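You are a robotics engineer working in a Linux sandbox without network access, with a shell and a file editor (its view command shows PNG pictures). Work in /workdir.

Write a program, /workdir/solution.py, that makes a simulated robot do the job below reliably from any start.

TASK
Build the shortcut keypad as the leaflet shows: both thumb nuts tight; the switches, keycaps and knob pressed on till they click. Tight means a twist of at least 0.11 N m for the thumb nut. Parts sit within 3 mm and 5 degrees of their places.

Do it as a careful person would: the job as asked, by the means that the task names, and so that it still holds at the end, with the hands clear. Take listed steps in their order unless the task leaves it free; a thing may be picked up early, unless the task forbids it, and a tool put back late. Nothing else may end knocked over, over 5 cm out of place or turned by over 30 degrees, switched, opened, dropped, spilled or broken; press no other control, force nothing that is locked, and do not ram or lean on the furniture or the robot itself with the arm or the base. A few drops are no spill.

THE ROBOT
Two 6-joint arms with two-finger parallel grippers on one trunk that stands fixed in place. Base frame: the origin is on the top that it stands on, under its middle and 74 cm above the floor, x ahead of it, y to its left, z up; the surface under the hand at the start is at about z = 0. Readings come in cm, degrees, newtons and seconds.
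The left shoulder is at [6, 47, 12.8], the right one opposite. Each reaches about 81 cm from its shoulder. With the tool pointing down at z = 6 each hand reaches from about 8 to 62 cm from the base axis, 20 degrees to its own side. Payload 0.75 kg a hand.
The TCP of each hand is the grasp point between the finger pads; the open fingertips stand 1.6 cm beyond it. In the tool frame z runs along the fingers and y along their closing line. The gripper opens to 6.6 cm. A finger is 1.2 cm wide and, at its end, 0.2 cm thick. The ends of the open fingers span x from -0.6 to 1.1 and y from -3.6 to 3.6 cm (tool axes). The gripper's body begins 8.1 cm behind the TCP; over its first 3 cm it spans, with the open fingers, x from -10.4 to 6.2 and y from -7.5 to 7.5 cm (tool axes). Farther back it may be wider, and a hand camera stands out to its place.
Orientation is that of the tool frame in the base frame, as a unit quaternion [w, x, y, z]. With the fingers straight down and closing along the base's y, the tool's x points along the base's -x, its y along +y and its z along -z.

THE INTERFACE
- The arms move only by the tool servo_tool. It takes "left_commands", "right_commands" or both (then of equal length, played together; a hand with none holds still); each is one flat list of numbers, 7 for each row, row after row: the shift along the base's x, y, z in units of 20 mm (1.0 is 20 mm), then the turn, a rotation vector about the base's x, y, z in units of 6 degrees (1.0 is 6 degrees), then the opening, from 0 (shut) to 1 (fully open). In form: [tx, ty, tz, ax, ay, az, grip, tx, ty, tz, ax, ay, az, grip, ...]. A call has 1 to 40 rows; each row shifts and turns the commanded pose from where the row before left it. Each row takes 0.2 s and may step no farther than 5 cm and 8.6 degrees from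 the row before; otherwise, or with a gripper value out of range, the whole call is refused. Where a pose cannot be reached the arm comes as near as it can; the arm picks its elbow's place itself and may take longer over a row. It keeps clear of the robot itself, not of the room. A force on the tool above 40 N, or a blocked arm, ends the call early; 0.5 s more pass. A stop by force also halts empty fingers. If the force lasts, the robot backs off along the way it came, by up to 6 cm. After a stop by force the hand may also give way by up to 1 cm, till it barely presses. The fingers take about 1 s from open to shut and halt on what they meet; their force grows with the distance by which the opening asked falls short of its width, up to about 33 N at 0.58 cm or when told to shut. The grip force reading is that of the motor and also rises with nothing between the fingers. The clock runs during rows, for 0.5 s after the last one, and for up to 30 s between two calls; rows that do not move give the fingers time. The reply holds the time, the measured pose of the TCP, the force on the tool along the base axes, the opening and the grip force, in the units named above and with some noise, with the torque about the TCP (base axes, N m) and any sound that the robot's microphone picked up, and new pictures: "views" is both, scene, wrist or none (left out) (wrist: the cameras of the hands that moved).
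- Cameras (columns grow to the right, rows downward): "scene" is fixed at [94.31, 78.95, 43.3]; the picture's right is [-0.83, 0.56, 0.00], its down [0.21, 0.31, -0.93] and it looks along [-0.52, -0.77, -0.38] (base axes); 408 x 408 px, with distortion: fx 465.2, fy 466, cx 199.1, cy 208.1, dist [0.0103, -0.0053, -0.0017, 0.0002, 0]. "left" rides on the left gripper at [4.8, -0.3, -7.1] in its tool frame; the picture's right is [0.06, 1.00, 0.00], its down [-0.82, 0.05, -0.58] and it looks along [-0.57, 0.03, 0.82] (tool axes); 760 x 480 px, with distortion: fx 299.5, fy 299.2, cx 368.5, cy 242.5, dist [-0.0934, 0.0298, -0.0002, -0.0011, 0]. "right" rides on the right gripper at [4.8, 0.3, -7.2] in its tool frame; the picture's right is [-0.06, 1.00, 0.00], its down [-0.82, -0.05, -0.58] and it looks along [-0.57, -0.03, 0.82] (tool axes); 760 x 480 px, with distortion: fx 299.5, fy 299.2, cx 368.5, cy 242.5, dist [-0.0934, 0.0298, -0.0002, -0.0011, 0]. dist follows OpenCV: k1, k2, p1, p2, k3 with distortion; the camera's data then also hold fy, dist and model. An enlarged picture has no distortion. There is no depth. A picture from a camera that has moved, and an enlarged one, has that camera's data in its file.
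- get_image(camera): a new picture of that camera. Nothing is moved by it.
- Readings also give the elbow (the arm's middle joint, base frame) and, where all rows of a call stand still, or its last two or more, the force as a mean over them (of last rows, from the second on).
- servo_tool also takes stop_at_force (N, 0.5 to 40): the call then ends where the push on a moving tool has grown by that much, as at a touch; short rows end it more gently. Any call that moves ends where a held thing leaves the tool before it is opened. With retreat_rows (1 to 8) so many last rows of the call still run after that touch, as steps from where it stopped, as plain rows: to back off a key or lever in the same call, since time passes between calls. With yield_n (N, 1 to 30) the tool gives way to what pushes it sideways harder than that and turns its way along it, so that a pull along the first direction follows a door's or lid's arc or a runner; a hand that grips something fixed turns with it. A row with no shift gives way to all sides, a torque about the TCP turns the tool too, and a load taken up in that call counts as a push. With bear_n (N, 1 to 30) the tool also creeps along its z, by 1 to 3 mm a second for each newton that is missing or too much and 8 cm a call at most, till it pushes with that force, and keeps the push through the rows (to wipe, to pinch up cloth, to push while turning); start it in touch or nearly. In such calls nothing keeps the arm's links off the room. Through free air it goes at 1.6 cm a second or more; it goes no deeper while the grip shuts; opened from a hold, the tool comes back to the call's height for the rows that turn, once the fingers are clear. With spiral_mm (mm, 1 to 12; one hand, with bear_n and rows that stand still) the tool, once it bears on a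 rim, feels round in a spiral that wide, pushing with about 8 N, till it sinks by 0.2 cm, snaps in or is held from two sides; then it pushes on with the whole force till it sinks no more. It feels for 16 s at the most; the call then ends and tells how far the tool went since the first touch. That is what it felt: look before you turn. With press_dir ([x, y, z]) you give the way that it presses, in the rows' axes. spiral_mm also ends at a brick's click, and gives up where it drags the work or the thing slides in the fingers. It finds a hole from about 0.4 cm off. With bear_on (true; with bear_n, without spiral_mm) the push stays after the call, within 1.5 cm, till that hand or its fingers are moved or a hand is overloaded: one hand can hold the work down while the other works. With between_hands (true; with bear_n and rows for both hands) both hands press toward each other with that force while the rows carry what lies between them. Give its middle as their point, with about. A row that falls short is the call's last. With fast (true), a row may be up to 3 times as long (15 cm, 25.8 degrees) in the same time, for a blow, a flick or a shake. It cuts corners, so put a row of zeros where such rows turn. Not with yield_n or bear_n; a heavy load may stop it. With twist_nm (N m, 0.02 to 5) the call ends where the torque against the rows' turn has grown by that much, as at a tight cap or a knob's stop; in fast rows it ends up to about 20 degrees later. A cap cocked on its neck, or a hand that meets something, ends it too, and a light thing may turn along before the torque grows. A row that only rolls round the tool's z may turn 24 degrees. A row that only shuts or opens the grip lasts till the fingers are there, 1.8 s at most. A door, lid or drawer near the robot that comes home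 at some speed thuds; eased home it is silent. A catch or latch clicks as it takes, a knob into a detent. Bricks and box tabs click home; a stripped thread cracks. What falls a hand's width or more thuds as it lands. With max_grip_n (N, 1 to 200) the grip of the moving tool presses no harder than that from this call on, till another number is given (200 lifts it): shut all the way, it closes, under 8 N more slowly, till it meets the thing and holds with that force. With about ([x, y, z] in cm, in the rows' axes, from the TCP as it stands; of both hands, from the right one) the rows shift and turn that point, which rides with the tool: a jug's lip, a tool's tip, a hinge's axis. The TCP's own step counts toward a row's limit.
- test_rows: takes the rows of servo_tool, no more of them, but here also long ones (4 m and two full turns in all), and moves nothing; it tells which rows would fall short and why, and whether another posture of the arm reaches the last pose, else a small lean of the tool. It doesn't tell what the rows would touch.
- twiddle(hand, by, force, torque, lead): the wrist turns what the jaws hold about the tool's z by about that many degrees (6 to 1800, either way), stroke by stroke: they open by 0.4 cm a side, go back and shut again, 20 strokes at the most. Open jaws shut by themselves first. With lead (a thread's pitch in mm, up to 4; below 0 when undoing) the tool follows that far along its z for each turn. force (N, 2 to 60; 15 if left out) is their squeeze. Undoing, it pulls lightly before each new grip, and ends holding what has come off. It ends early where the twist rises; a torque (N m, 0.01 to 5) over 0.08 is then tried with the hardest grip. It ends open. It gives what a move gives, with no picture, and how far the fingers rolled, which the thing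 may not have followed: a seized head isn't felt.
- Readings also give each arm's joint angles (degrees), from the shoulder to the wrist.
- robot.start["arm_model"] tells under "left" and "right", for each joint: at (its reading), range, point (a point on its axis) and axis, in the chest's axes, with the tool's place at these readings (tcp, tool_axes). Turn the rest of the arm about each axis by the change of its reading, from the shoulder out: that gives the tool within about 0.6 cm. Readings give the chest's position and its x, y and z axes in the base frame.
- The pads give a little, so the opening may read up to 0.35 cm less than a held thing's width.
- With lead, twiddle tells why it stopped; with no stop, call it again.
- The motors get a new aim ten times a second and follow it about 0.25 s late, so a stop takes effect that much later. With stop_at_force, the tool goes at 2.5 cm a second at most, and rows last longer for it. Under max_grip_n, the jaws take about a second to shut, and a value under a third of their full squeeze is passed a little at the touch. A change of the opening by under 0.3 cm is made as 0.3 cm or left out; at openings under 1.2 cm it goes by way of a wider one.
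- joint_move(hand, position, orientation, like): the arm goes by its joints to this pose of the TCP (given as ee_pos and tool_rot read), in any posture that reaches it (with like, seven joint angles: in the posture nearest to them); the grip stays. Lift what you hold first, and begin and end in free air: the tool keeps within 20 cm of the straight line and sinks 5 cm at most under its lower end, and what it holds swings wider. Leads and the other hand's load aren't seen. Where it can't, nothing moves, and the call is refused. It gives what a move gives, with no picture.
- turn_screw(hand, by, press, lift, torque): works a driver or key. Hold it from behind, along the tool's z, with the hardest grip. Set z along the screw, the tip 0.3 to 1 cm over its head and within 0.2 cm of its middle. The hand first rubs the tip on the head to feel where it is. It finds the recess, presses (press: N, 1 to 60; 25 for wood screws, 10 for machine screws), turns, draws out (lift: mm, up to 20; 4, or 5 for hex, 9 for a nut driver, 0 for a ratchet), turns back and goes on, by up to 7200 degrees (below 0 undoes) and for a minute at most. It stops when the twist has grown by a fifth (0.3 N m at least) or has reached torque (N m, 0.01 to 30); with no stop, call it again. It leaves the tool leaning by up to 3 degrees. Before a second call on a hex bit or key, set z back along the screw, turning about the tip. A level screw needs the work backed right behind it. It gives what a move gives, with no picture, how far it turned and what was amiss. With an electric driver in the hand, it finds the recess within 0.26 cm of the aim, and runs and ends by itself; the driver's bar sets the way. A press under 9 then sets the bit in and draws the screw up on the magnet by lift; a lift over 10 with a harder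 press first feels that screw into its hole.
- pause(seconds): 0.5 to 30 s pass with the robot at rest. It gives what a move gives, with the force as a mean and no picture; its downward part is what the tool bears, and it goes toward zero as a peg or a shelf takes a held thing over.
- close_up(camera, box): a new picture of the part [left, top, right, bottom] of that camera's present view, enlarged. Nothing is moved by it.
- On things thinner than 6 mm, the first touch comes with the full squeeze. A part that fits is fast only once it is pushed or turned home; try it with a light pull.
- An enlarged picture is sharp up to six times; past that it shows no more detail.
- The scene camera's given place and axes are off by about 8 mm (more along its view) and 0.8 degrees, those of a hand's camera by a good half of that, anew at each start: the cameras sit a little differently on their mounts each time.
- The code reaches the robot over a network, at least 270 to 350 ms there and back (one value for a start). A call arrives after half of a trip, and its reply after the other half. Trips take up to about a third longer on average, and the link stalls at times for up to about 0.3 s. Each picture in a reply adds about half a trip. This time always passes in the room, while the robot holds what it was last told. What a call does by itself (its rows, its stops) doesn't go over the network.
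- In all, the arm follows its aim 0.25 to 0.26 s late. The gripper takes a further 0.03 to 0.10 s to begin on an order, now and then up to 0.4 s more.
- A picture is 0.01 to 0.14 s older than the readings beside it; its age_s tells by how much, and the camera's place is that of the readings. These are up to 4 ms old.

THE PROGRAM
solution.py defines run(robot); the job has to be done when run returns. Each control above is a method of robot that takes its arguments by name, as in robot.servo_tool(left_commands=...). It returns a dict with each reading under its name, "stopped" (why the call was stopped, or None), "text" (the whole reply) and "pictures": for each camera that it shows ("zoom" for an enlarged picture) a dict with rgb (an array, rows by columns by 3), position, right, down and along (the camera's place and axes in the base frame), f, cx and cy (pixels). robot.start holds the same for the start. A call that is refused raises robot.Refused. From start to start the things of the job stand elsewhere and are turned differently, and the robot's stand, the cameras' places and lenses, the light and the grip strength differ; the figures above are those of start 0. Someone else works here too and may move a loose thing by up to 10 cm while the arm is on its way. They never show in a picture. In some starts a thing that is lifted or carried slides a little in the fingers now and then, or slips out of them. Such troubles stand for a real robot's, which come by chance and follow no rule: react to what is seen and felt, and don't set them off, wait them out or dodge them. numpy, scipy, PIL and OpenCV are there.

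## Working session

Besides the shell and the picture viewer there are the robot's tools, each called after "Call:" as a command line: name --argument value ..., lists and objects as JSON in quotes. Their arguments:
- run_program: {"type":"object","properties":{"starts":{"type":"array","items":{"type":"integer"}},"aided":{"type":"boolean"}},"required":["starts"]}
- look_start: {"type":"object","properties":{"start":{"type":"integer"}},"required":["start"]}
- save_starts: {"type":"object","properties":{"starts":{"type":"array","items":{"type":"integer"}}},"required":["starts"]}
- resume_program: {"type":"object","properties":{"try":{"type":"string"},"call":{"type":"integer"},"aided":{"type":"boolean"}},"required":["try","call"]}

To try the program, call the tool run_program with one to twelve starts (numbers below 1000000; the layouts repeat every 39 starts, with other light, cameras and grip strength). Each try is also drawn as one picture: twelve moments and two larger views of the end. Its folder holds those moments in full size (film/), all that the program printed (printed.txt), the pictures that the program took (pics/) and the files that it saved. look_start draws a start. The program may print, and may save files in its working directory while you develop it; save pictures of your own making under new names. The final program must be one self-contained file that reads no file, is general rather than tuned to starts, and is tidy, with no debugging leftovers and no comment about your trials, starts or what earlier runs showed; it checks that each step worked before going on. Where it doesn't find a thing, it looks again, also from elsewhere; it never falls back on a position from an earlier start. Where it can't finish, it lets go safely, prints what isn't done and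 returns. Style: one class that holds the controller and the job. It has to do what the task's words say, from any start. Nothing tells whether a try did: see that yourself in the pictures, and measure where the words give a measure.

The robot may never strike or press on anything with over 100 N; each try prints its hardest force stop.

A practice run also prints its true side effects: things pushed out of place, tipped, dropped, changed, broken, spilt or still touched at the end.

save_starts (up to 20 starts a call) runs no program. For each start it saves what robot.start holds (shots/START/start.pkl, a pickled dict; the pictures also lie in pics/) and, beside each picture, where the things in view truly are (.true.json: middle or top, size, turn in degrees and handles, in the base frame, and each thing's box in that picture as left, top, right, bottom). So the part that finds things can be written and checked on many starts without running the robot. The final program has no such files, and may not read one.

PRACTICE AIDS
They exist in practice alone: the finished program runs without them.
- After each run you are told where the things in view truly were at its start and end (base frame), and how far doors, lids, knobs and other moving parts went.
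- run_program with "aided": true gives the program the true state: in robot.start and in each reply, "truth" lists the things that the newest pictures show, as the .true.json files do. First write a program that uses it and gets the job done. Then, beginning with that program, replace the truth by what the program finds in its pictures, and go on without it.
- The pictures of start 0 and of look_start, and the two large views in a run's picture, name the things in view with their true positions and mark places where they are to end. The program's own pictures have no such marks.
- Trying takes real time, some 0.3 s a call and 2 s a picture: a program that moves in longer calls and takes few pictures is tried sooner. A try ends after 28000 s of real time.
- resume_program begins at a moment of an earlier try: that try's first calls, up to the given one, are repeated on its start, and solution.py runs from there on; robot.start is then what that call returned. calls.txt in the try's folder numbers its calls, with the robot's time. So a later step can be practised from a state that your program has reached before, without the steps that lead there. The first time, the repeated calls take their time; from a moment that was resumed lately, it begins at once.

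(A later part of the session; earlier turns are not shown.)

```bash
cd /workdir; sed -n 420,760p src/f_job.py
```

```text
    def tumble(self, arm, name, place):
        """Turns a tipped part back: takes it with the hand leaning one way, and sets it down leaning the other way.

        Gives the direction in which the part's top then points, if it is not yet upright.
        """
        part, middle, takes, puts = PARTS[name], corners(SHAPES[name])[:, 2].max() / 2, [], []
        for angle, (yaw, tilts) in product(range(0, 360, part.period or 30), SWINGS.items()):
            for lost, tilt in enumerate(tilts):
                beyond = (middle - 0.2 - 0.5 * abs(np.sin(np.radians(tilt)))) / np.cos(np.radians(tilt))
                turned, grasp = place @ flat(yaw=angle), pinching(UP * middle, yaw, tilt) @ flat(z=min(beyond, 0.4))
                cramp = 6 * max(0.3 - self.finger_room(turned @ grasp, part.width), 0)
                cramp += 4 * sum(abs(wrap(yaw_of(turned) - blocked, 180)) < 20 for blocked in self.shunned)
                strain = sum(self.strain(arm, raised(turned, height) @ grasp) for height in (0, 5))
                takes.append((0.3 * lost + cramp + 2 * strain, turned, grasp, yaw))
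        _, turned, grasp, yaw = min(takes, key=lambda option: option[0])
        self.pick(arm, name, turned, grasp)
        for spot, way, (lost, tilt) in product(self.vacant, range(0, 360, 15), enumerate(SWINGS[yaw][:-4:-1])):
            tool, again = (pinching(carry(spot, UP * 0.8), way, lean) for lean in (tilt, SWINGS[yaw][0]))
            strain = self.strain(arm, tool) + self.strain(arm, raised(tool, 5)) + 0.3 * self.strain(arm, again)
            puts.append((0.3 * lost + 2 * strain - 0.03 * min(self.spare(arm, tool), 5), spot, tool))
        _, spot, tool = min(puts, key=lambda option: option[0])
        goal = tool @ arm.load.at
        goal = raised(goal, spot[2, 3] + 0.25 - carry(goal, corners(SHAPES[name]))[:, 2].min())
        self.travel(arm, raised(goal, 3) @ inv(arm.load.at), CARRY_HEIGHT + 0.5)
        self.level(self.look(arm), alone('tray'), arm.tray, 1.0)
        self.set_down(arm, goal)
        self.stray = spot
        return np.cross(goal[:3, 1], UP)

    def find_upright(self, arm, name):
        """Finds a small part, and stands it up first if it has fallen over."""
        expected = np.zeros(3)
        for _ in range(6):
            place = self.find_part(arm, name)
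            if name not in self.upset:
                self.vacant.append(place)
                return place
            lying, place = self.study(arm, name, place, expected)
            if lying == name:
                return place
            expected = self.tumble(arm, lying, place)
        raise RuntimeError(f'the {PARTS[name].title} will not stand upright')

    def recover(self):
        """After a setback: lays a part that is still held back where it came from, and lifts the hands clear."""
        for arm in self.arms.values():
            try:
                if arm.load and arm.load.name != 'case':
                    if self.is_holding(arm):
                        self.stray = arm.load.source
                        self.set_down(arm, arm.load.source)
                    else:
                        self.stray = self.tool(arm) @ arm.load.at
            except SETBACKS as setback:
                print(f'Then {setback}.')
            try:
                if arm.load:
                    self.release(arm, 2)
                if not arm.parked:
                    self.move(arm, raised(self.tool(arm), max(10 - self.tool(arm)[2, 3], 0)))
            except SETBACKS as setback:
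                print(f'Then {setback}.')

    # ------------------------------------------------------------ mounting parts

    def over(self, arm, seat, height, offset=(0, 0)):
        """The tool pose that holds its part above a seat on the case."""
        return self.case @ flat(*offset, height) @ seat @ inv(arm.load.at)

    def bring_over(self, arm, seat):
        """Carries a small part to just above its seat, measuring both on the way down."""
        self.travel(arm, self.over(arm, seat, CARRY_HEIGHT), CARRY_HEIGHT)
        self.sight(arm, 1.0)
        self.move(arm, self.over(arm, seat, PARTS[arm.load.name].hover + 0.7))
        self.sight(arm, 0.3)

    def sinks(self, arm, goal, limit):
        """Lowers the held part, and tells whether it got below a height."""
        self.move(arm, goal, pace=1, touching=True)
        return (self.tool(arm) @ arm.load.at)[2, 3] < limit

    def is_centred(self, arm, seat):
        """Whether a picture confirms that the held part has sunk onto its seat and not beside it."""
        self.sight(arm, 0.3)
        x, y, z = (inv(self.case @ seat) @ self.tool(arm) @ arm.load.at)[:3, 3]
        return np.hypot(x, y) < 0.2 and z < PARTS[arm.load.name].blocked + 0.05

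    def lower_on(self, arm, seat, span=1.0):
        """Lowers the held part till it has found its stud, hole or stem, feeling round about while it is blocked.

        A round part swings unseen in the fingers each time that it is blocked, so it gets few tries on one grip.
        """
        part = PARTS[arm.load.name]
        depths = [(part.probe, part.blocked)] + [(part.seat - 0.05, part.seat + 0.45)] * (part.long)
        for offset in [(0, 0), *islice(self.probes, len(PROBES) if part.period else 3)]:
            self.settle(arm, self.over(arm, seat, part.hover, offset), 0.05 + 0.002 * span, 10, span, 0.12)
            sunk = all(self.sinks(arm, self.over(arm, seat, aim, offset), limit) for aim, limit in depths)
            if sunk and (part.period or self.is_centred(arm, seat)):
                return offset
            self.move(arm, self.over(arm, seat, part.hover + 0.6, offset))
            if part.long:
                self.check_load(self.look(arm), 0.4)
            else:
                self.sight(arm, 0.3)
        raise RuntimeError(f'the {part.title} does not go onto its seat')

    def is_seated(self, arm, name, seat, height):
        """Tells from a picture whether a part sits so high on its seat; if not, notes where it is."""
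        part, view = PARTS[name], self.look(arm)
        place = self.case @ raised(seat, height)
        case = self.level(view, alone('case') if part.long else self.body(), self.case, 0.5, [(SHAPES[name], place)])
        measured = shows_case(case)
        self.case_lost = not measured and name != 'plate'
        if measured:
            self.case = levelled(case.place, 0)
            place = self.case @ raised(seat, height)
        if not part.long:
            view = self.look(arm, place[:3, 3], 7.5)
        hidden = self.placed(self.body()) if name == 'weight' else self.fittings()
        found = self.locate(view, alone(name), place, (0.3, 0.3, 0.4, 3, 3, 3 if part.period else 0.01), hidden)
        miss = between(place, found.place)
        highest = 0.1 if name == 'weight' else 0.6 if name == 'plate' else 0.27
        seated = found.share > 0.45 and norm(miss[:2]) < 0.3 and -0.6 < miss[2] < highest and np.degrees(norm(miss[3:])) < 5
        self.stray_seen = not seated and found.share > 0.8
        self.stray = None if seated else levelled(found.place, found.place[2, 3]) if self.stray_seen else place
        return seated

    def lay_in(self, name):
        """Lays the weight in its pocket, or the board or the plate over the studs, which they hide from above."""
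        arm, part, seat = self.right, PARTS[name], np.eye(4)
        place = self.find_part(arm, name)
        self.pick(arm, name, *self.choose_grasp(arm, name, place, [self.case @ flat(0, y, 5.5) for y in (-4, 4)]))
        sightings = []
        for side, height in ((0, 6), (0, 2.3)) if name == 'weight' else ((-4, 5.5), (-4, 3.5), (4, 3.5)):
            self.travel(arm, self.over(arm, seat, height, (0, side)), 5)
            self.sight(arm, 1.0)
            sightings.append(self.case)
        if name == 'weight':
            self.settle(arm, self.over(arm, seat, part.hover), 0.045, 20, 5.5, 0.18)
        else:
            self.case = stepped(sightings[1], between(*sightings[1:]) / 2)
            self.travel(arm, self.over(arm, seat, part.hover + 1), 5)
            self.check_load(self.look(arm), 0.15)
            self.lower_on(arm, seat, 8.6)
        self.release(arm, 5)
        if not self.is_seated(arm, name, seat, part.seat):
            raise RuntimeError(f'the {part.title} is not in its place')

    def press_on(self, name, x):
        """Sets a switch, a keycap or the knob on its seat and presses till it clicks."""
        arm, part, seat = self.left, PARTS[name], flat(x)
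        place = self.find_upright(arm, name)
        place, grasp = self.choose_grasp(arm, name, place, [self.case @ flat(x, 0, z) for z in (part.seat, CARRY_HEIGHT)])
        self.pick(arm, name, place, grasp)
        self.bring_over(arm, seat)
        self.clicked = False
        offset = self.lower_on(arm, seat)
        self.push(arm, self.over(arm, seat, part.seat, offset), (0.3, 0.6))
        self.move(arm, self.tool(arm), touching=True)  # eases the push, lest the part shoot out of the opening fingers
        self.stray = levelled(self.tool(arm) @ arm.load.at, part.seat)
        self.release(arm, 2.5)
        for _ in range(3):
            if not self.clicked:
                self.press_with_tips(arm, name, self.inspect(arm, name, self.stray, 0.3), grasp)
        self.move(arm, raised(self.tool(arm), 1.5))
        if not (self.is_seated(arm, name, seat, part.seat) or self.clicked):
            raise RuntimeError(f'the {part.title} is not in its place')
        return self.clicked

    def push(self, arm, level, depths):
        """Aims ever deeper below a pose, which presses ever harder, till there is a click or the push is firm."""
        drift = np.zeros(3)
        for depth in depths:
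            if self.clicked or self.reply[arm.name + '_contact_force'][2] > 31:
                break
            self.move(arm, pose(-drift - depth * UP) @ level, pace=1, touching=True)
            drift += 0.7 * (self.tool(arm) - level)[:3, 3] * (1, 1, 0)

    def press_with_tips(self, arm, name, place, grasp):
        """Presses on the middle of a part's top with the shut fingertips."""
        part, tilt = PARTS[name], lean_of(grasp)
        yaw = yaw_of(self.case @ grasp @ pose(rotation=DOWN))
        top = pinching((*place[:2, 3], part.seat + part.top), yaw, tilt, PAD_MIDDLE - 0.35 * (tilt > 5))
        self.set_opening(arm, 0)
        self.settle(arm, raised(top, 0.8), 0.08, 8, height=0.2)
        self.push(arm, top, np.arange(0.3, 3.4, 0.25))
        self.move(arm, raised(top, 2))
        self.set_opening(arm, part.width + 1.2)

    def start_nut(self, stud, x):
        """Sets a nut on a stud, where its thread catches. With an x, the left hand passes it to the right one there."""
        arm, seat = self.left, flat(*stud)
        place = self.find_upright(arm, 'nut')
        spot = seat if x is None else flat(x)
        self.pick(arm, 'nut', *self.choose_grasp(arm, 'nut', place, [self.case @ raised(spot, z) for z in (3, CARRY_HEIGHT)]))
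        if x is not None:
            self.travel(arm, self.over(arm, spot, CARRY_HEIGHT - 1), CARRY_HEIGHT)
            self.sight(arm, 1.0)
            self.set_down(arm, self.case @ raised(spot, PLATE_TOP))
            self.stray = self.case @ raised(spot, PLATE_TOP)
            arm, grasp = self.right, pinching(UP * 0.5, 0)
            self.make_way_for(arm)
            self.travel(arm, self.case @ raised(spot, PLATE_TOP + 5) @ grasp, CARRY_HEIGHT + 2)
            self.sight(arm, 1.0, [(SHAPES['nut'], raised(spot, PLATE_TOP))])
            self.pick(arm, 'nut', self.case @ raised(spot, PLATE_TOP), grasp)
        self.bring_over(arm, seat)
        self.lower_on(arm, seat)
        self.release(arm, 4)
        if not self.is_seated(arm, 'nut', seat, THREAD_START):
            raise RuntimeError('the thumb nut has not caught on its stud')

    def stroke_for(self, arm, stud):
        """The way that a hand faces at the start of its longest free stroke on a stud, and that stroke's angle."""
        yaws = self.heading(arm, self.case @ flat(*stud)) + np.arange(150, -151, -10)
        spare = self.spare_round(arm, self.case, stud, yaws)
        runs, _ = label(spare > min(2, minimum_filter1d(spare, 13, mode='constant', cval=-99).max()) - 0.01)
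        longest = yaws[runs == np.bincount(runs)[1:].argmax() + 1]
        return longest[0], longest[0] - longest[-1]

    def nut_on(self, stud):
        """A started nut in the case's frame, as far down as its turns have brought it."""
        return SHAPES['nut'], flat(*stud, max(THREAD_START - NUT_PITCH * self.started[stud] / 360, PLATE_TOP))

    def regrip_nut(self, arm, stud):
        """Opens, rolls back, takes the nut anew and bears on it, so that the case stays put. Gives the stroke's angle."""
        arm.load = None
        self.set_opening(arm, 3.6)
        yaw, stroke = self.stroke_for(arm, stud)
        heading = self.heading(arm, self.tool(arm))
        back = wrap(yaw - heading) - wrap(yaw_of(self.tool(arm) @ pose(rotation=DOWN)) - heading)
        if abs(back) > 5:
            self.move(arm, raised(self.tool(arm), max(PLATE_TOP + FINGERTIP + 1 - self.tool(arm)[2, 3], 0.3)))
            self.roll(arm, -back, 24)
        self.sight(arm, 0.4, [self.nut_on(stud)])
        self.settle(arm, pinching(carry(self.case, (*stud, 2.9)), yaw, 0, ROLL_AXIS), 0.12, 5, height=0.12)
        self.clasp(arm, 'nut', self.case @ flat(*stud, PLATE_TOP))
        arm.load = None
        self.bear_down(arm, stud, 0.2)
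        return stroke

    def bear_down(self, arm, stud, depth):
        """Presses on a held nut, leaning against the arm's bending and onto the case's far end, which then resists turning."""
        tool = self.tool(arm)
        ways = flat(yaw=self.heading(arm, tool))[:3, 0] - np.sign(stud[0]) * self.case[:3, 0]
        lean = turn(np.cross(UP, ways) * np.radians(1.4 * depth))
        self.move(arm, pose(tool[:3, 3] - depth * UP, lean @ tool[:3, :3]), touching=True)

    def twist(self, arm):
        """The torque with which the nut resists the wrist, in N m."""
        return -np.dot(self.reply[arm.name + '_moment'], self.read(arm)[:3, 2])

    def screw_on(self, stud):
        """Starts a nut on a stud, runs it down stroke by stroke and makes it tight."""
        _, arm, x = max(self.nut_options(self.case, stud), key=lambda option: option[0])
        if stud not in self.started:
            self.start_nut(stud, x)
            self.started[stud] = 0.0
        self.make_way_for(arm)
        arm.grip = 3.6 / FULL_OPENING
        self.travel(arm, pinching(carry(self.case, (*stud, 6.5)), self.stroke_for(arm, stud)[0], 0, ROLL_AXIS), CARRY_HEIGHT + 1)
        self.sight(arm, 1.0, [self.nut_on(stud)])
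        while self.started[stud] < 4000:
            stroke = self.regrip_nut(arm, stud)
            if self.started[stud] + stroke < FREE_RUN:
                self.started[stud] += self.roll(arm, stroke, 24, NUT_PITCH, twist_nm=0.1)
                if self.reply['stopped']:
                    self.started[stud] = FREE_RUN
            elif self.snug_up(arm, stud, stroke):
                self.set_opening(arm, 4)
                self.move(arm, raised(self.tool(arm), 4))
                if not self.is_seated(arm, 'nut', flat(*stud), PLATE_TOP):
                    raise RuntimeError('the thumb nut is not down on the plate')
                return
        raise RuntimeError('the thumb nut does not get tight')

    def snug_up(self, arm, stud, stroke):
        """Turns a nut in short steps, and in shorter ones once it resists. Tells whether the twist got high enough."""
        self.bear_down(arm, stud, 0.55)
        twists = [0.0, 0.0]
        while stroke > 0 and np.mean(twists[-2:]) < SNUG_TWIST and sum(twist > SEAT_TWIST for twist in twists) < 8:
            step = 4 if twists[-1] > SEAT_TWIST else 15
            self.started[stud] += self.roll(arm, step, step, NUT_PITCH) if twists[-1] < SNUG_TWIST + 0.04 else 0
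            twists.append(self.twist(arm))
            stroke -= step
        return np.mean(twists[-2:]) > SNUG_TWIST - 0.04

    # ------------------------------------------------------------ the job

    def mount(self, name, x, y):
        """One step of the leaflet, begun anew after a setback."""
        self.probes, self.shunned, self.mirages, self.stray, self.stray_seen = cycle(PROBES), [], [], None, False
        for _ in range(8):
            try:
                if self.case_lost:
                    self.find_case()
                if name == 'nut':
                    self.bring_case(1 + STUDS.index((x, y)))
                    self.screw_on((x, y))
                elif PARTS[name].top:
                    self.bring_case(KEYING)
                    if not self.press_on(name, x):
                        print(f'The {PARTS[name].title} is pressed home firmly, but no click was heard.')
                else:
                    self.bring_case(LAYING)
                    self.lay_in(name)
                self.mounted.append((name, x, y))
                return
            except SETBACKS as setback:
                print(f'Setback with the {PARTS[name].title}: {setback}.')
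                if PARTS[name].rests:
                    self.upset.add(name)
                self.recover()
        raise RuntimeError(f'the {PARTS[name].title} could not be mounted')

    def build(self):
        try:
            if self.case is None:
                self.survey()
            for step in STEPS[len(self.mounted):]:
                self.mount(*step)
            print('The keypad is built.')
        except SETBACKS as failure:
            self.recover()
            missing = ', '.join(PARTS[name].title for name, _, _ in STEPS[len(self.mounted):])
            print(f'Stopped, as {failure}. Not mounted: {missing}.')
        for arm in self.arms.values():
            try:
                self.park(arm)
            except SETBACKS as setback:
                print(f'The {arm.name} hand could not be parked: {setback}.')


def run(robot):
    KeypadBuilder(robot).build()
```

```bash
cd /workdir; cat src/a_geometry.py src/b_shapes.py src/c_vision.py
```

```text
"""Builds the shortcut keypad with two arms, finding every part by fitting its shape to the hand cameras' pictures.

Lengths are in cm. A pose is a 4 x 4 matrix. A part's frame lies in the middle of its underside, with z up and,
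for the long parts, x toward the knob's end.
"""
from itertools import cycle, islice, product
from types import SimpleNamespace as Record

import cv2
import numpy as np
from numpy.linalg import inv, norm
from scipy.ndimage import label, minimum_filter, minimum_filter1d
from scipy.spatial import ConvexHull
from scipy.spatial.transform import Rotation

UP = np.array([0, 0, 1.0])
DOWN = np.diag([-1.0, 1, -1])
FINGERTIP, PAD_MIDDLE, ROLL_AXIS = 1.6, 0.33, 0.08


# ---------------------------------------------------------------- poses

def turn(vector):
    """The rotation matrix of a rotation vector."""
    return cv2.Rodrigues(np.asarray(vector, float))[0]


def turn_of(rotation):
    return Rotation.from_matrix(rotation).as_rotvec()


def pose(position=(0, 0, 0), rotation=None):
    matrix = np.eye(4)
    matrix[:3, 3] = position
    if rotation is not None:
        matrix[:3, :3] = rotation
    return matrix


def flat(x=0.0, y=0.0, z=0.0, yaw=0.0):
    return pose((x, y, z), turn(UP * np.radians(yaw)))


def yaw_of(frame):
    return np.degrees(np.arctan2(frame[1, 0] - frame[0, 1], frame[0, 0] + frame[1, 1]))


def lean_of(frame):
    return np.degrees(np.arccos(np.clip(abs(frame[2, 2]), 0, 1)))


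def raised(frame, height):
    return pose(UP * height) @ frame


def carry(frame, points):
    return np.asarray(points, float) @ frame[:3, :3].T + frame[:3, 3]


def between(first, second):
    """Shift and turn from one pose to another, in the first one's axes."""
    change = inv(first) @ second
    return np.r_[change[:3, 3], turn_of(change[:3, :3])]


def stepped(frame, change):
    return frame @ pose(change[:3], turn(change[3:]))


def wrap(angle, period=360):
    return (angle + period / 2) % period - period / 2


def righting(axis):
    """The smallest rotation vector that stands an axis upright."""
    across = np.cross(axis, UP)
    return across * np.arctan2(norm(across), axis[2]) / (norm(across) + 1e-12)


def facing(yaw, tilt=0.0):
    """A tool pointing down whose camera looks toward yaw; a positive tilt swings the wrist that way too."""
    return turn(UP * np.radians(yaw)) @ turn((0, np.radians(tilt), 0)) @ DOWN


def pinching(point, yaw, tilt=0.0, across=PAD_MIDDLE):
    """The tool pose that has the fingertips at a point: their middle, or another spot across their width."""
    return pose(point, facing(yaw, tilt)) @ flat(-across, 0, -FINGERTIP)


def levelled(frame, z):
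    return flat(*frame[:2, 3], z, yaw_of(frame))


# ---------------------------------------------------------------- the arm

UPPER_ARM, FOREARM, HAND_LENGTH = np.array([5.955, 0, 30]), 30.0, 19.97
FULL_OPENING = 6.6
ROLL_LIMIT = 166


def chain(shoulder, joints):
    """The tool's pose and the Jacobian at these joint angles."""
    links = (UP * 0, UPPER_ARM, UP * FOREARM, UP * 0, UP * 0, UP * HAND_LENGTH)
    rotation, point, points, axes = np.eye(3), shoulder, [], []
    for axis, angle, link in zip(np.eye(3)[[2, 1, 1, 2, 1, 2]], joints, links):
        points.append(point)
        axes.append(rotation @ axis)
        rotation = rotation @ turn(axis * angle)
        point = point + rotation @ link
    return pose(point, rotation), np.vstack([np.cross(axes, point - np.array(points)).T, np.transpose(axes)])


def arm_angles(wrist):
    """Waist, shoulder and elbow angles for wrist positions measured from the shoulder."""
    upper, crook = norm(UPPER_ARM), np.arctan2(UPPER_ARM[0], UPPER_ARM[2])
    x, y, z = np.moveaxis(wrist, -1, 0)
    bend = np.arccos(np.clip((x * x + y * y + z * z - upper ** 2 - FOREARM ** 2) / (2 * upper * FOREARM), -1, 0.995))
    rise = np.arctan2(np.hypot(x, y), z) - np.arctan2(FOREARM * np.sin(bend), upper + FOREARM * np.cos(bend))
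    return np.arctan2(y, x), rise - crook, bend + crook


def joints_for(shoulder, tool):
    waist, rise, bend = arm_angles(tool[:3, 3] - HAND_LENGTH * tool[:3, 2] - shoulder)
    rest = (turn(UP * waist) @ turn((0, rise + bend, 0))).T @ tool[:3, :3]
    return np.array([waist, rise, bend, np.arctan2(rest[1, 2], rest[0, 2]), np.arccos(rest[2, 2]),
                     np.arctan2(rest[2, 1], -rest[2, 0])])


# ---------------------------------------------------------------- shapes: lists of convex solids and flat marks

def oblong(length, width, z, x=0.0, y=0.0):
    return np.array([(x + a * length / 2, y + b * width / 2, z) for a, b in ((1, 1), (-1, 1), (-1, -1), (1, -1))])


def circle(diameter, z, x=0.0, y=0.0, sides=24):
    angle = (np.arange(sides) + 0.5) * 2 * np.pi / sides
    return np.c_[x + diameter / 2 * np.cos(angle), y + diameter / 2 * np.sin(angle), np.full(sides, float(z))]


def rounded(length, width, radius, z):
    corner = circle(2 * radius, z, sides=16)
    return corner + np.sign(corner) * (length / 2 - radius, width / 2 - radius, 0)


def solid(paint, *rings, creases=False, hollow=False, silent=False, rough=0.0):
    """The hull of some rings, from which the true surface departs by rough.

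    Each edge holds its ends, its two faces' normals and a point on its inner side.
    """
    points = np.vstack(rings)
    hull = ConvexHull(points)
    normals = hull.equations[:, :3]
    edges = [(*points[np.delete(corners, k)], normals[i], normals[j], points.mean(0))
             for i, (corners, neighbours) in enumerate(zip(hull.simplices, hull.neighbors))
             for k, j in enumerate(neighbours) if i < j and normals[i] @ normals[j] < 0.9999]
    return Record(paint=paint, planes=np.unique(hull.equations.round(5), axis=0), points=points, creases=creases,
                  hollow=hollow, rough=rough, edges=np.array(edges)[:0 if silent else None])


def block(paint, xs, ys, zs, **options):
    return solid(paint, [(x, y, z) for x in xs for y in ys for z in zs], **options)


def mark(paint, ring, hole=False, creases=False):
    middle = ring.mean(0)
    edges = [(a, b, UP, UP * creases, a + b - middle if hole else middle) for a, b in zip(ring, np.roll(ring, -1, 0))]
    return Record(paint=paint, planes=None, points=ring, creases=creases, rough=0.0, edges=np.array(edges))


STUDS = ((8.6, 0.5), (-8.6, 0.5))
KEYS = dict(red=-5.4, yellow=-3.0, green=-0.6, blue=1.8)
KEY_PITCH, DIAL = 2.4, 5.08
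STUD_TOP, PLATE_TOP, TRAY_FLOOR = 3.2, 2.3, 0.45


def case_shape():
    pieces = [block('purple', (-10.18, 10.18), (-2.685, 2.685), (0.2, 0.45))]
    for x, y in STUDS:
        end = np.sign(x)
        pieces += [block('purple', (end * 9.81, end * 10.18), (-2.685, 2.685), (0.2, 1.8), creases=True),
                   block('purple', (end * 5.56, end * 5.87), (-1.15, 1.15), (0.45, 1), creases=True),
                   solid('purple', circle(1.4, 0.45, x, y, 12), circle(1.4, 1.6, x, y, 12)),
                   solid('grey', *(circle(d, z, x, y, 12) for d, z in ((0.62, 1.6), (0.62, 2.98), (0.38, STUD_TOP))))]
        for side in (-1, 1):
            pieces += [block('purple', (end * 1.61, end * 9.81), (side * 2.315, side * 2.685), (0.2, 1.8), creases=True),
                       block('purple', (end * 3.61, end * 5.56), (side * 0.84, side * 1.15), (0.45, 1), creases=True)]
    return pieces


def board_shape():
    return [block('green', (-9.58, 9.58), (-2.13, 2.13), (0, 0.16)),
            *(mark('green', circle(0.69, 0.16, x, y, 12), hole=True) for x, y in STUDS),
            *(mark('green', circle(0.3, 0.16, x, 0, 8), hole=True) for x in KEYS.values()),
            solid('grey', oblong(1.2, 1.2, 0.16, DIAL), oblong(1.2, 1.2, 0.9, DIAL), silent=True),
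            solid('grey', circle(0.6, 0.9, DIAL, 0, 12), circle(0.6, 1.78, DIAL, 0, 12), silent=True)]


def plate_shape():
    return [block('white', (-10.2, 10.2), (-2.695, 2.695), (0, 0.5), silent=True), mark('white', oblong(20.4, 5.39, 0.5)),
            *(mark('white', oblong(1.425, 1.425, 0.5, x), hole=True) for x in (*KEYS.values(), DIAL)),
            *(mark('white', circle(0.68, 0.5, x, y, 12), hole=True) for x, y in STUDS)]


def finger_shape(side):
    """One finger about its inner face: the blade that shows as an outline, and the knuckle that only hides things."""
    blade = np.vstack([oblong(1.0, 0.175, 1.6, 0.333, 0.08), oblong(4.96, 2.61, -5.4, -0.29, 2.025)])
    knuckle = [(x, y, z) for x in (-3, 2.3) for y, z in ((1.3, -1.2), (4, -2), (5, -7), (1.3, -7))]
    return [solid('dark', blade * (1, side, 1)), solid('dark', np.multiply(knuckle, (1, side, 1)), silent=True)]


FINGERS = {side: finger_shape(side) for side in (-1, 1)}
SHAPES = dict(
    case=case_shape(), board=board_shape(), plate=plate_shape(),
    weight=[solid('brass', oblong(11, 1.6, 0), oblong(11, 1.6, 0.94), oblong(10.88, 1.48, 1.0))],
    tray=[solid('grey', rounded(23.4, 21.4, 1.27, 0), rounded(24, 22, 1.27, 1.16), hollow=True)],
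    leaflet=[solid('grey', oblong(42, 19.3, 0, -21, 9.65), oblong(42, 0.2, 26.5, -21, 13.6))],
    nut=[solid('dark', circle(2.43, 0.4), circle(2.43, 1.4), rough=0.07)],
    knob=[solid('orange', circle(2.4, 0), circle(2.4, 1.6), circle(2.2, 1.7), rough=0.05)],
    switch=[solid('dark', oblong(1.35, 1.35, 0), oblong(1.35, 1.35, 0.5)),
            solid('dark', oblong(1.558, 1.558, 0.5), oblong(1.558, 1.558, 0.834), oblong(1.243, 1.243, 1.105), creases=True),
            mark('red', oblong(0.72, 0.72, 1.13)), block('red', (-0.2, 0.2), (-0.2, 0.2), (1.1, 1.5), silent=True)],
    **{colour: [solid(colour, oblong(1.766, 1.766, 0), oblong(1.766, 1.766, 0.79), oblong(1.446, 1.446, 1.172), creases=True)]
       for colour in KEYS})


def hiding(shape):
    """A shape that covers what lies behind it but has no outline of its own to be fitted."""
    return [Record(**{**vars(piece), 'edges': piece.edges[:0]}) for piece in shape]


def tipped(shape, angle):
    """A shape turned over about y, with its frame again in the middle under it."""
    rotation = turn((0, np.radians(angle), 0))
    points = corners(shape) @ rotation.T
    shift = -np.array([points[:, 0].min() + points[:, 0].max(), 0, 2 * points[:, 2].min()]) / 2
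    return [Record(**{**vars(piece), 'points': piece.points @ rotation.T + shift,
                      'planes': None if piece.planes is None else piece.planes @ inv(pose(shift, rotation)),
                      'edges': piece.edges @ rotation.T + np.outer((1, 1, 0, 0, 1), shift)}) for piece in shape]


def corners(shape):
    return np.vstack([piece.points for piece in shape])


def jaws(tool, opening):
    return [(shape, tool @ flat(0, side * opening / 2)) for side, shape in FINGERS.items()]


# ---------------------------------------------------------------- pictures

HUES = dict(purple=(268, 30, 0.37), green=(140, 35, 0.37), red=(0, 17, 0.5), yellow=(47, 14, 0.7), blue=(200, 25, 0.4),
            orange=(26, 12, 0.75), brass=(40, 22, 0.75))


def view_of(picture):
    rgb = cv2.GaussianBlur(picture['rgb'].astype(np.float32) / 255, (0, 0), 0.7)
    lens = np.array([[picture['f'], 0, picture['cx']], [0, picture.get('fy', picture['f']), picture['cy']], [0, 0, 1]])
    axes = Rotation.from_matrix(np.transpose([picture['right'], picture['down'], picture['along']])).as_matrix()
    return Record(rgb=rgb, hsv=cv2.cvtColor(rgb, cv2.COLOR_RGB2HSV), lens=lens, size=np.array(rgb.shape[1::-1]), maps={}, blockers=[],
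                  dist=np.array(picture.get('dist', np.zeros(5)), float), pose=pose(picture['position'], axes))


def likeness(paint, hsv):
    """Grows by about one from the surroundings to a surface of this paint."""
    hue, saturation, value = np.moveaxis(hsv, -1, 0)
    if paint in HUES:
        middle, span, vivid = HUES[paint]
        return (np.clip(2.5 - 1.5 * np.abs(wrap(hue - middle)) / span, 0, 1)
                * np.clip((saturation - 0.22) / (vivid - 0.22), 0, 1) * np.clip(value / 0.06 - 1, 0, 1))
    if paint == 'dark':
        return -1.4 * np.log(value + 0.03)
    if paint == 'grey':
        return np.clip((0.36 - saturation) / 0.15, 0, 1) * np.clip(value / 0.1 - 1, 0, 1)
    return 2 * np.log(value * (1 - saturation) + 0.05)


def paint_map(view, paint):
    if paint not in view.maps:
        view.maps[paint] = likeness(paint, view.hsv).astype(np.float32)
    return view.maps[paint]


def project(view, points):
    """Pixels of points given in the camera's frame."""
    x, y = (points[:, :2] / np.maximum(points[:, 2:], 0.3)).T
    k1, k2, p1, p2, k3 = view.dist
    r = np.minimum(x * x + y * y, 4)
    scale = 1 + r * (k1 + r * (k2 + r * k3))
    bent = np.c_[x * scale + 2 * p1 * x * y + p2 * (r + 2 * x * x), y * scale + p1 * (r + 2 * y * y) + 2 * p2 * x * y]
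    return bent * np.diag(view.lens)[:2] + view.lens[:2, 2]


def rays(view, pixels):
    pixels = np.asarray(pixels, float).reshape(-1, 1, 2)
    plain = cv2.undistortPointsIter(pixels, view.lens, view.dist, None, None, (cv2.TERM_CRITERIA_COUNT, 12, 0))[:, 0]
    return np.c_[plain, np.ones(len(plain))]


def in_frame(view, pixels, border=4):
    return (pixels > border).all(-1) & (pixels < view.size - 1 - border).all(-1)


def lookup(image, pixels):
    pixels = pixels.astype(np.float32)
    return cv2.remap(image, pixels[..., 0], pixels[..., 1], cv2.INTER_LINEAR, borderMode=cv2.BORDER_REPLICATE)


def first_hits(directions, bodies):
    """Depth, body number and paint of the first solid that each ray from the camera meets."""
    depth, owner = np.full(len(directions), np.inf), np.full(len(directions), -1)
    paint = np.full(len(directions), '', 'U8')
    for index, (shape, place) in enumerate(bodies):
        local, eye = directions @ place[:3, :3], inv(place)[:3, 3]
        for piece in shape:
            if piece.planes is not None:
                slope = piece.planes[:, :3] @ local.T + 1e-12
                reach = -(piece.planes[:, :3] @ eye + piece.planes[:, 3])[:, None] / slope
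                enter, leave = np.where(slope < 0, reach, 0).max(0), np.where(slope > 0, reach, np.inf).min(0)
                surface = leave if piece.hollow else enter
                hit = (enter < leave) & (surface < depth)
                depth[hit], owner[hit], paint[hit] = surface[hit], index, piece.paint
    return depth, owner, paint


def outline(view, bodies, others, spacing=5.0):
    """Points along the visible edges of some bodies, with their pixels and outward normals in the picture."""
    parts = []
    for index, (shape, place) in enumerate(bodies):
        eye = inv(place)[:3, 3]
        for piece in shape:
            start, end, first, second, inner = piece.edges.transpose(1, 0, 2)
            front = [((eye - start) * normal).sum(1) > 0 for normal in (first, second)]
            crease = front[0] & front[1] & piece.creases & ((first * second).sum(1) < 0.95)
            use = (front[0] != front[1]) | crease
            start, end, inner = (carry(place, points[use]) for points in (start, end, inner))
            count = np.clip(norm(project(view, start) - project(view, end), axis=1) / spacing, 1, 80).astype(int)
            k = np.repeat(np.arange(len(start)), count)
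            share = (np.arange(len(k)) - np.repeat(np.cumsum(count) - count, count) + 0.5) / count[k]
            parts.append((start[k] + share[:, None] * (end - start)[k], (end - start)[k], inner[k], crease[use][k],
                          *(np.full(len(k), value) for value in (index, piece.planes is None, piece.paint, piece.rough))))
    columns = [np.concatenate(column) for column in zip(*parts)]
    shown = (columns[0][:, 2] > 1) & in_frame(view, project(view, columns[0]))
    if not shown.any():
        return None
    point, along, inner, crease, owner, marked, paint, rough = (column[shown] for column in columns)
    at = project(view, point)
    tangent = project(view, point + 1e-3 * along) - at
    normal = tangent[:, ::-1] * (1, -1) / (norm(tangent, axis=1, keepdims=True) + 1e-12)
    normal *= np.sign(((at - project(view, point + 1e-3 * (inner - point))) * normal).sum(1))[:, None]
    hits = first_hits(rays(view, np.vstack([at - 2.5 * normal, at, at + 3 * normal])), [*bodies, *others])
    depth, whose, seen = (hit.reshape(3, -1) for hit in hits)
    free = depth > point[:, 2] - 0.05
    keep = free[1] & (whose[0] == owner) & (free[2] | (whose[2] == owner))
    keep &= crease | marked | ((seen[0] == paint) & (seen[2] != paint))
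    if not (keep & ~crease).any():
        return None
    return Record(point=point[keep], at=at[keep], normal=normal[keep], paint=paint[keep], crease=crease[keep],
                  slop=(rough * view.lens[0, 0] / point[:, 2])[keep])


def painted(view, samples, pixels):
    found = np.zeros(pixels.shape[:-1], np.float32)
    for paint in set(samples.paint):
        rows = samples.paint == paint
        found[rows] = lookup(paint_map(view, paint), pixels[rows])
    return found


def best_shift(view, samples, reach):
    """The shift of a whole outline that best puts its paints inside it and other colours outside."""
    grid = np.arange(-20, 21) * reach / 20
    shifts = np.stack(np.meshgrid(grid, grid), -1).reshape(-1, 2)
    at, gap = samples.at[:, None] + shifts, (2 + reach / 12) * samples.normal[:, None]
    score = np.clip(painted(view, samples, at - gap) - painted(view, samples, at + gap), -1, 1)[~samples.crease].mean(0)
    score = cv2.GaussianBlur(score.reshape(41, 41), (0, 0), 1).ravel()
    return shifts[np.argmax(score - 0.04 * (shifts ** 2).sum(1) / reach ** 2)]


def edge_offsets(view, samples, reach):
    """For each outline point: how far along its normal the picture shows a fitting edge, and how clearly."""
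    steps = np.arange(-reach - 2.5, reach + 2.51, 0.5)
    at = samples.at[:, None] + steps[:, None] * samples.normal[:, None]
    aside = 1.5 * samples.normal[:, None, ::-1] * (1, -1)
    rgb = sum(lookup(view.rgb, at + k * aside) for k in (-1, 0, 1)) / 3
    like = painted(view, samples, at)
    slope = norm(rgb[:, 6:-2] - rgb[:, 2:-6], axis=2)
    middle = slope[:, 1:-1]
    drop = np.where(samples.crease[:, None], 0.5 * (reach < 5), np.minimum(like[:, :-10] - like[:, 10:], 1))
    peaks = (middle >= slope[:, :-2]) & (middle > slope[:, 2:])
    score = np.sqrt(middle) * drop * peaks * (1 - 0.5 * (steps[5:-5] / reach) ** 2)
    best, rows = score.argmax(1), np.arange(len(score))
    before, peak, after = (slope[rows, best + k] for k in range(3))
    offset = steps[5 + best] + 0.25 * np.clip((before - after) / (before - 2 * peak + after - 1e-9), -1, 1)
    return offset, np.clip(score[rows, best] / 0.2, 0, 1) * (score[rows, best] > 0.04)


def fit(view, group, guess, spread, others=(), search=0, reaches=(12, 8, 5, 3, 2.5, 2), prior=None):
    """Lays a rigid group of (shape, place) onto the picture's edges; all poses are in the camera's frame.

    spread tells how far the prior may be off, in cm and degrees along the group's axes. The result's share is the
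    part of the outline that the picture confirms.
    """
    prior = guess if prior is None else prior
    stiffness = np.diag(1 / np.r_[spread[:3], np.radians(spread[3:])] ** 2)
    place = guess
    for reach in (0,) * bool(search) + tuple(reaches):
        samples = outline(view, [(shape, place @ at) for shape, at in group], others)
        if samples is None:
            return Record(pose=guess, share=0.0, count=0, samples=None)
        if reach:
            offset, trust = edge_offsets(view, samples, reach + round(np.median(samples.slop)))
        else:
            offset, trust = samples.normal @ best_shift(view, samples, search), np.ones(len(samples.at))
        goal, local = samples.at + offset[:, None] * samples.normal, carry(inv(place), samples.point)
        scale, softening = (max(reach / 3, 0.6) + samples.slop, 2 if reach < 5 else 1) if reach else (4, 0)

        def miss(frame):
            return ((project(view, carry(frame, local)) - goal) * samples.normal).sum(1)

        for _ in range(4):
            errors = miss(place)
            slopes = np.transpose([(miss(stepped(place, change)) - errors) / 1e-4 for change in np.eye(6) * 1e-4])
            weight = trust / (1 + (errors / scale) ** 2) ** softening / (2 * scale) ** 2
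            curvature = slopes.T * weight @ slopes + stiffness
            pull = slopes.T @ (weight * errors) + stiffness @ between(prior, place)
            place = stepped(place, -np.linalg.solve(curvature, pull))
    samples.good = (trust > 0) & (np.abs(miss(place)) < 1.2 + samples.slop)
    return Record(pose=place, share=samples.good[~samples.crease].mean(), count=int(samples.good.sum()), samples=samples,
                  doubt=np.sqrt(np.diag(inv(curvature))))


def clear_of_fingers(view):
    """A picture that is 1 wherever the camera sees past its own fingers."""
    if 'clear' not in view.maps:
        clear = np.ones(view.size[::-1], np.float32)
        for shape, place in view.blockers:
            for piece in shape:
                points = carry(place, np.linspace(piece.points[:, None], piece.points, 8).reshape(-1, 3))
                pixels = project(view, points[(norm(points[:, :2], axis=1) < 2 * points[:, 2])])
                if len(pixels):
                    cv2.fillConvexPoly(clear, cv2.convexHull(pixels.astype(np.int32)), 0)
        view.maps['clear'] = clear
    return view.maps['clear']


def scan(view, group, middle, radius, yaws, step):
    """Slides a group's outline over a level patch of the room. Gives the few places that suit it best."""
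    to_camera, rows = inv(view.pose), []
    grid = np.stack(np.meshgrid(*[np.arange(-7, 8) * step] * 2, [0]), -1).reshape(-1, 3)
    count = np.ceil(radius / step / 15 - 0.5)
    for tile in product(*[np.arange(-count, count + 1) * 15 * step] * 2, [0]):
        for yaw in yaws:
            centre = np.add(middle, tile)
            samples = outline(view, [(shape, to_camera @ flat(*centre, yaw) @ at) for shape, at in group], [], 4)
            if samples is None:
                continue
            use = np.flatnonzero(~samples.crease)
            use = use[::len(use) // 70 + 1]
            probes, normal = Record(paint=samples.paint[use]), samples.normal[use, None]
            points = samples.point[use, None] + grid @ to_camera[:3, :3].T
            at = project(view, points.reshape(-1, 3)).reshape(len(use), -1, 2)
            gap = normal * (1.5 + np.abs(((at - samples.at[use, None]) * normal).sum(2)).max(1) / 18)[:, None, None]
            seen = lookup(clear_of_fingers(view), at + gap) * lookup(clear_of_fingers(view), at - gap) * in_frame(view, at)
            contrast = np.clip(painted(view, probes, at - gap) - painted(view, probes, at + gap), -1, 1)
            score = (contrast * seen).sum(0) / np.maximum(seen.sum(0), max(0.7 * len(use), 20))
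            rows.append(np.c_[score, centre + grid, np.full(len(grid), yaw)])
    rows, spots = np.vstack([np.zeros((0, 5)), *rows]), []
    rows = rows[(rows[:, 0] > 0.12) & (norm(rows[:, 1:4] - middle, axis=1) < radius)]
    while len(rows) and len(spots) < 7:
        best = rows[rows[:, 0].argmax()]
        spots.append(flat(*best[1:]))
        rows = rows[norm(rows[:, 1:3] - best[1:3], axis=1) > 6 * step]
    return spots
```

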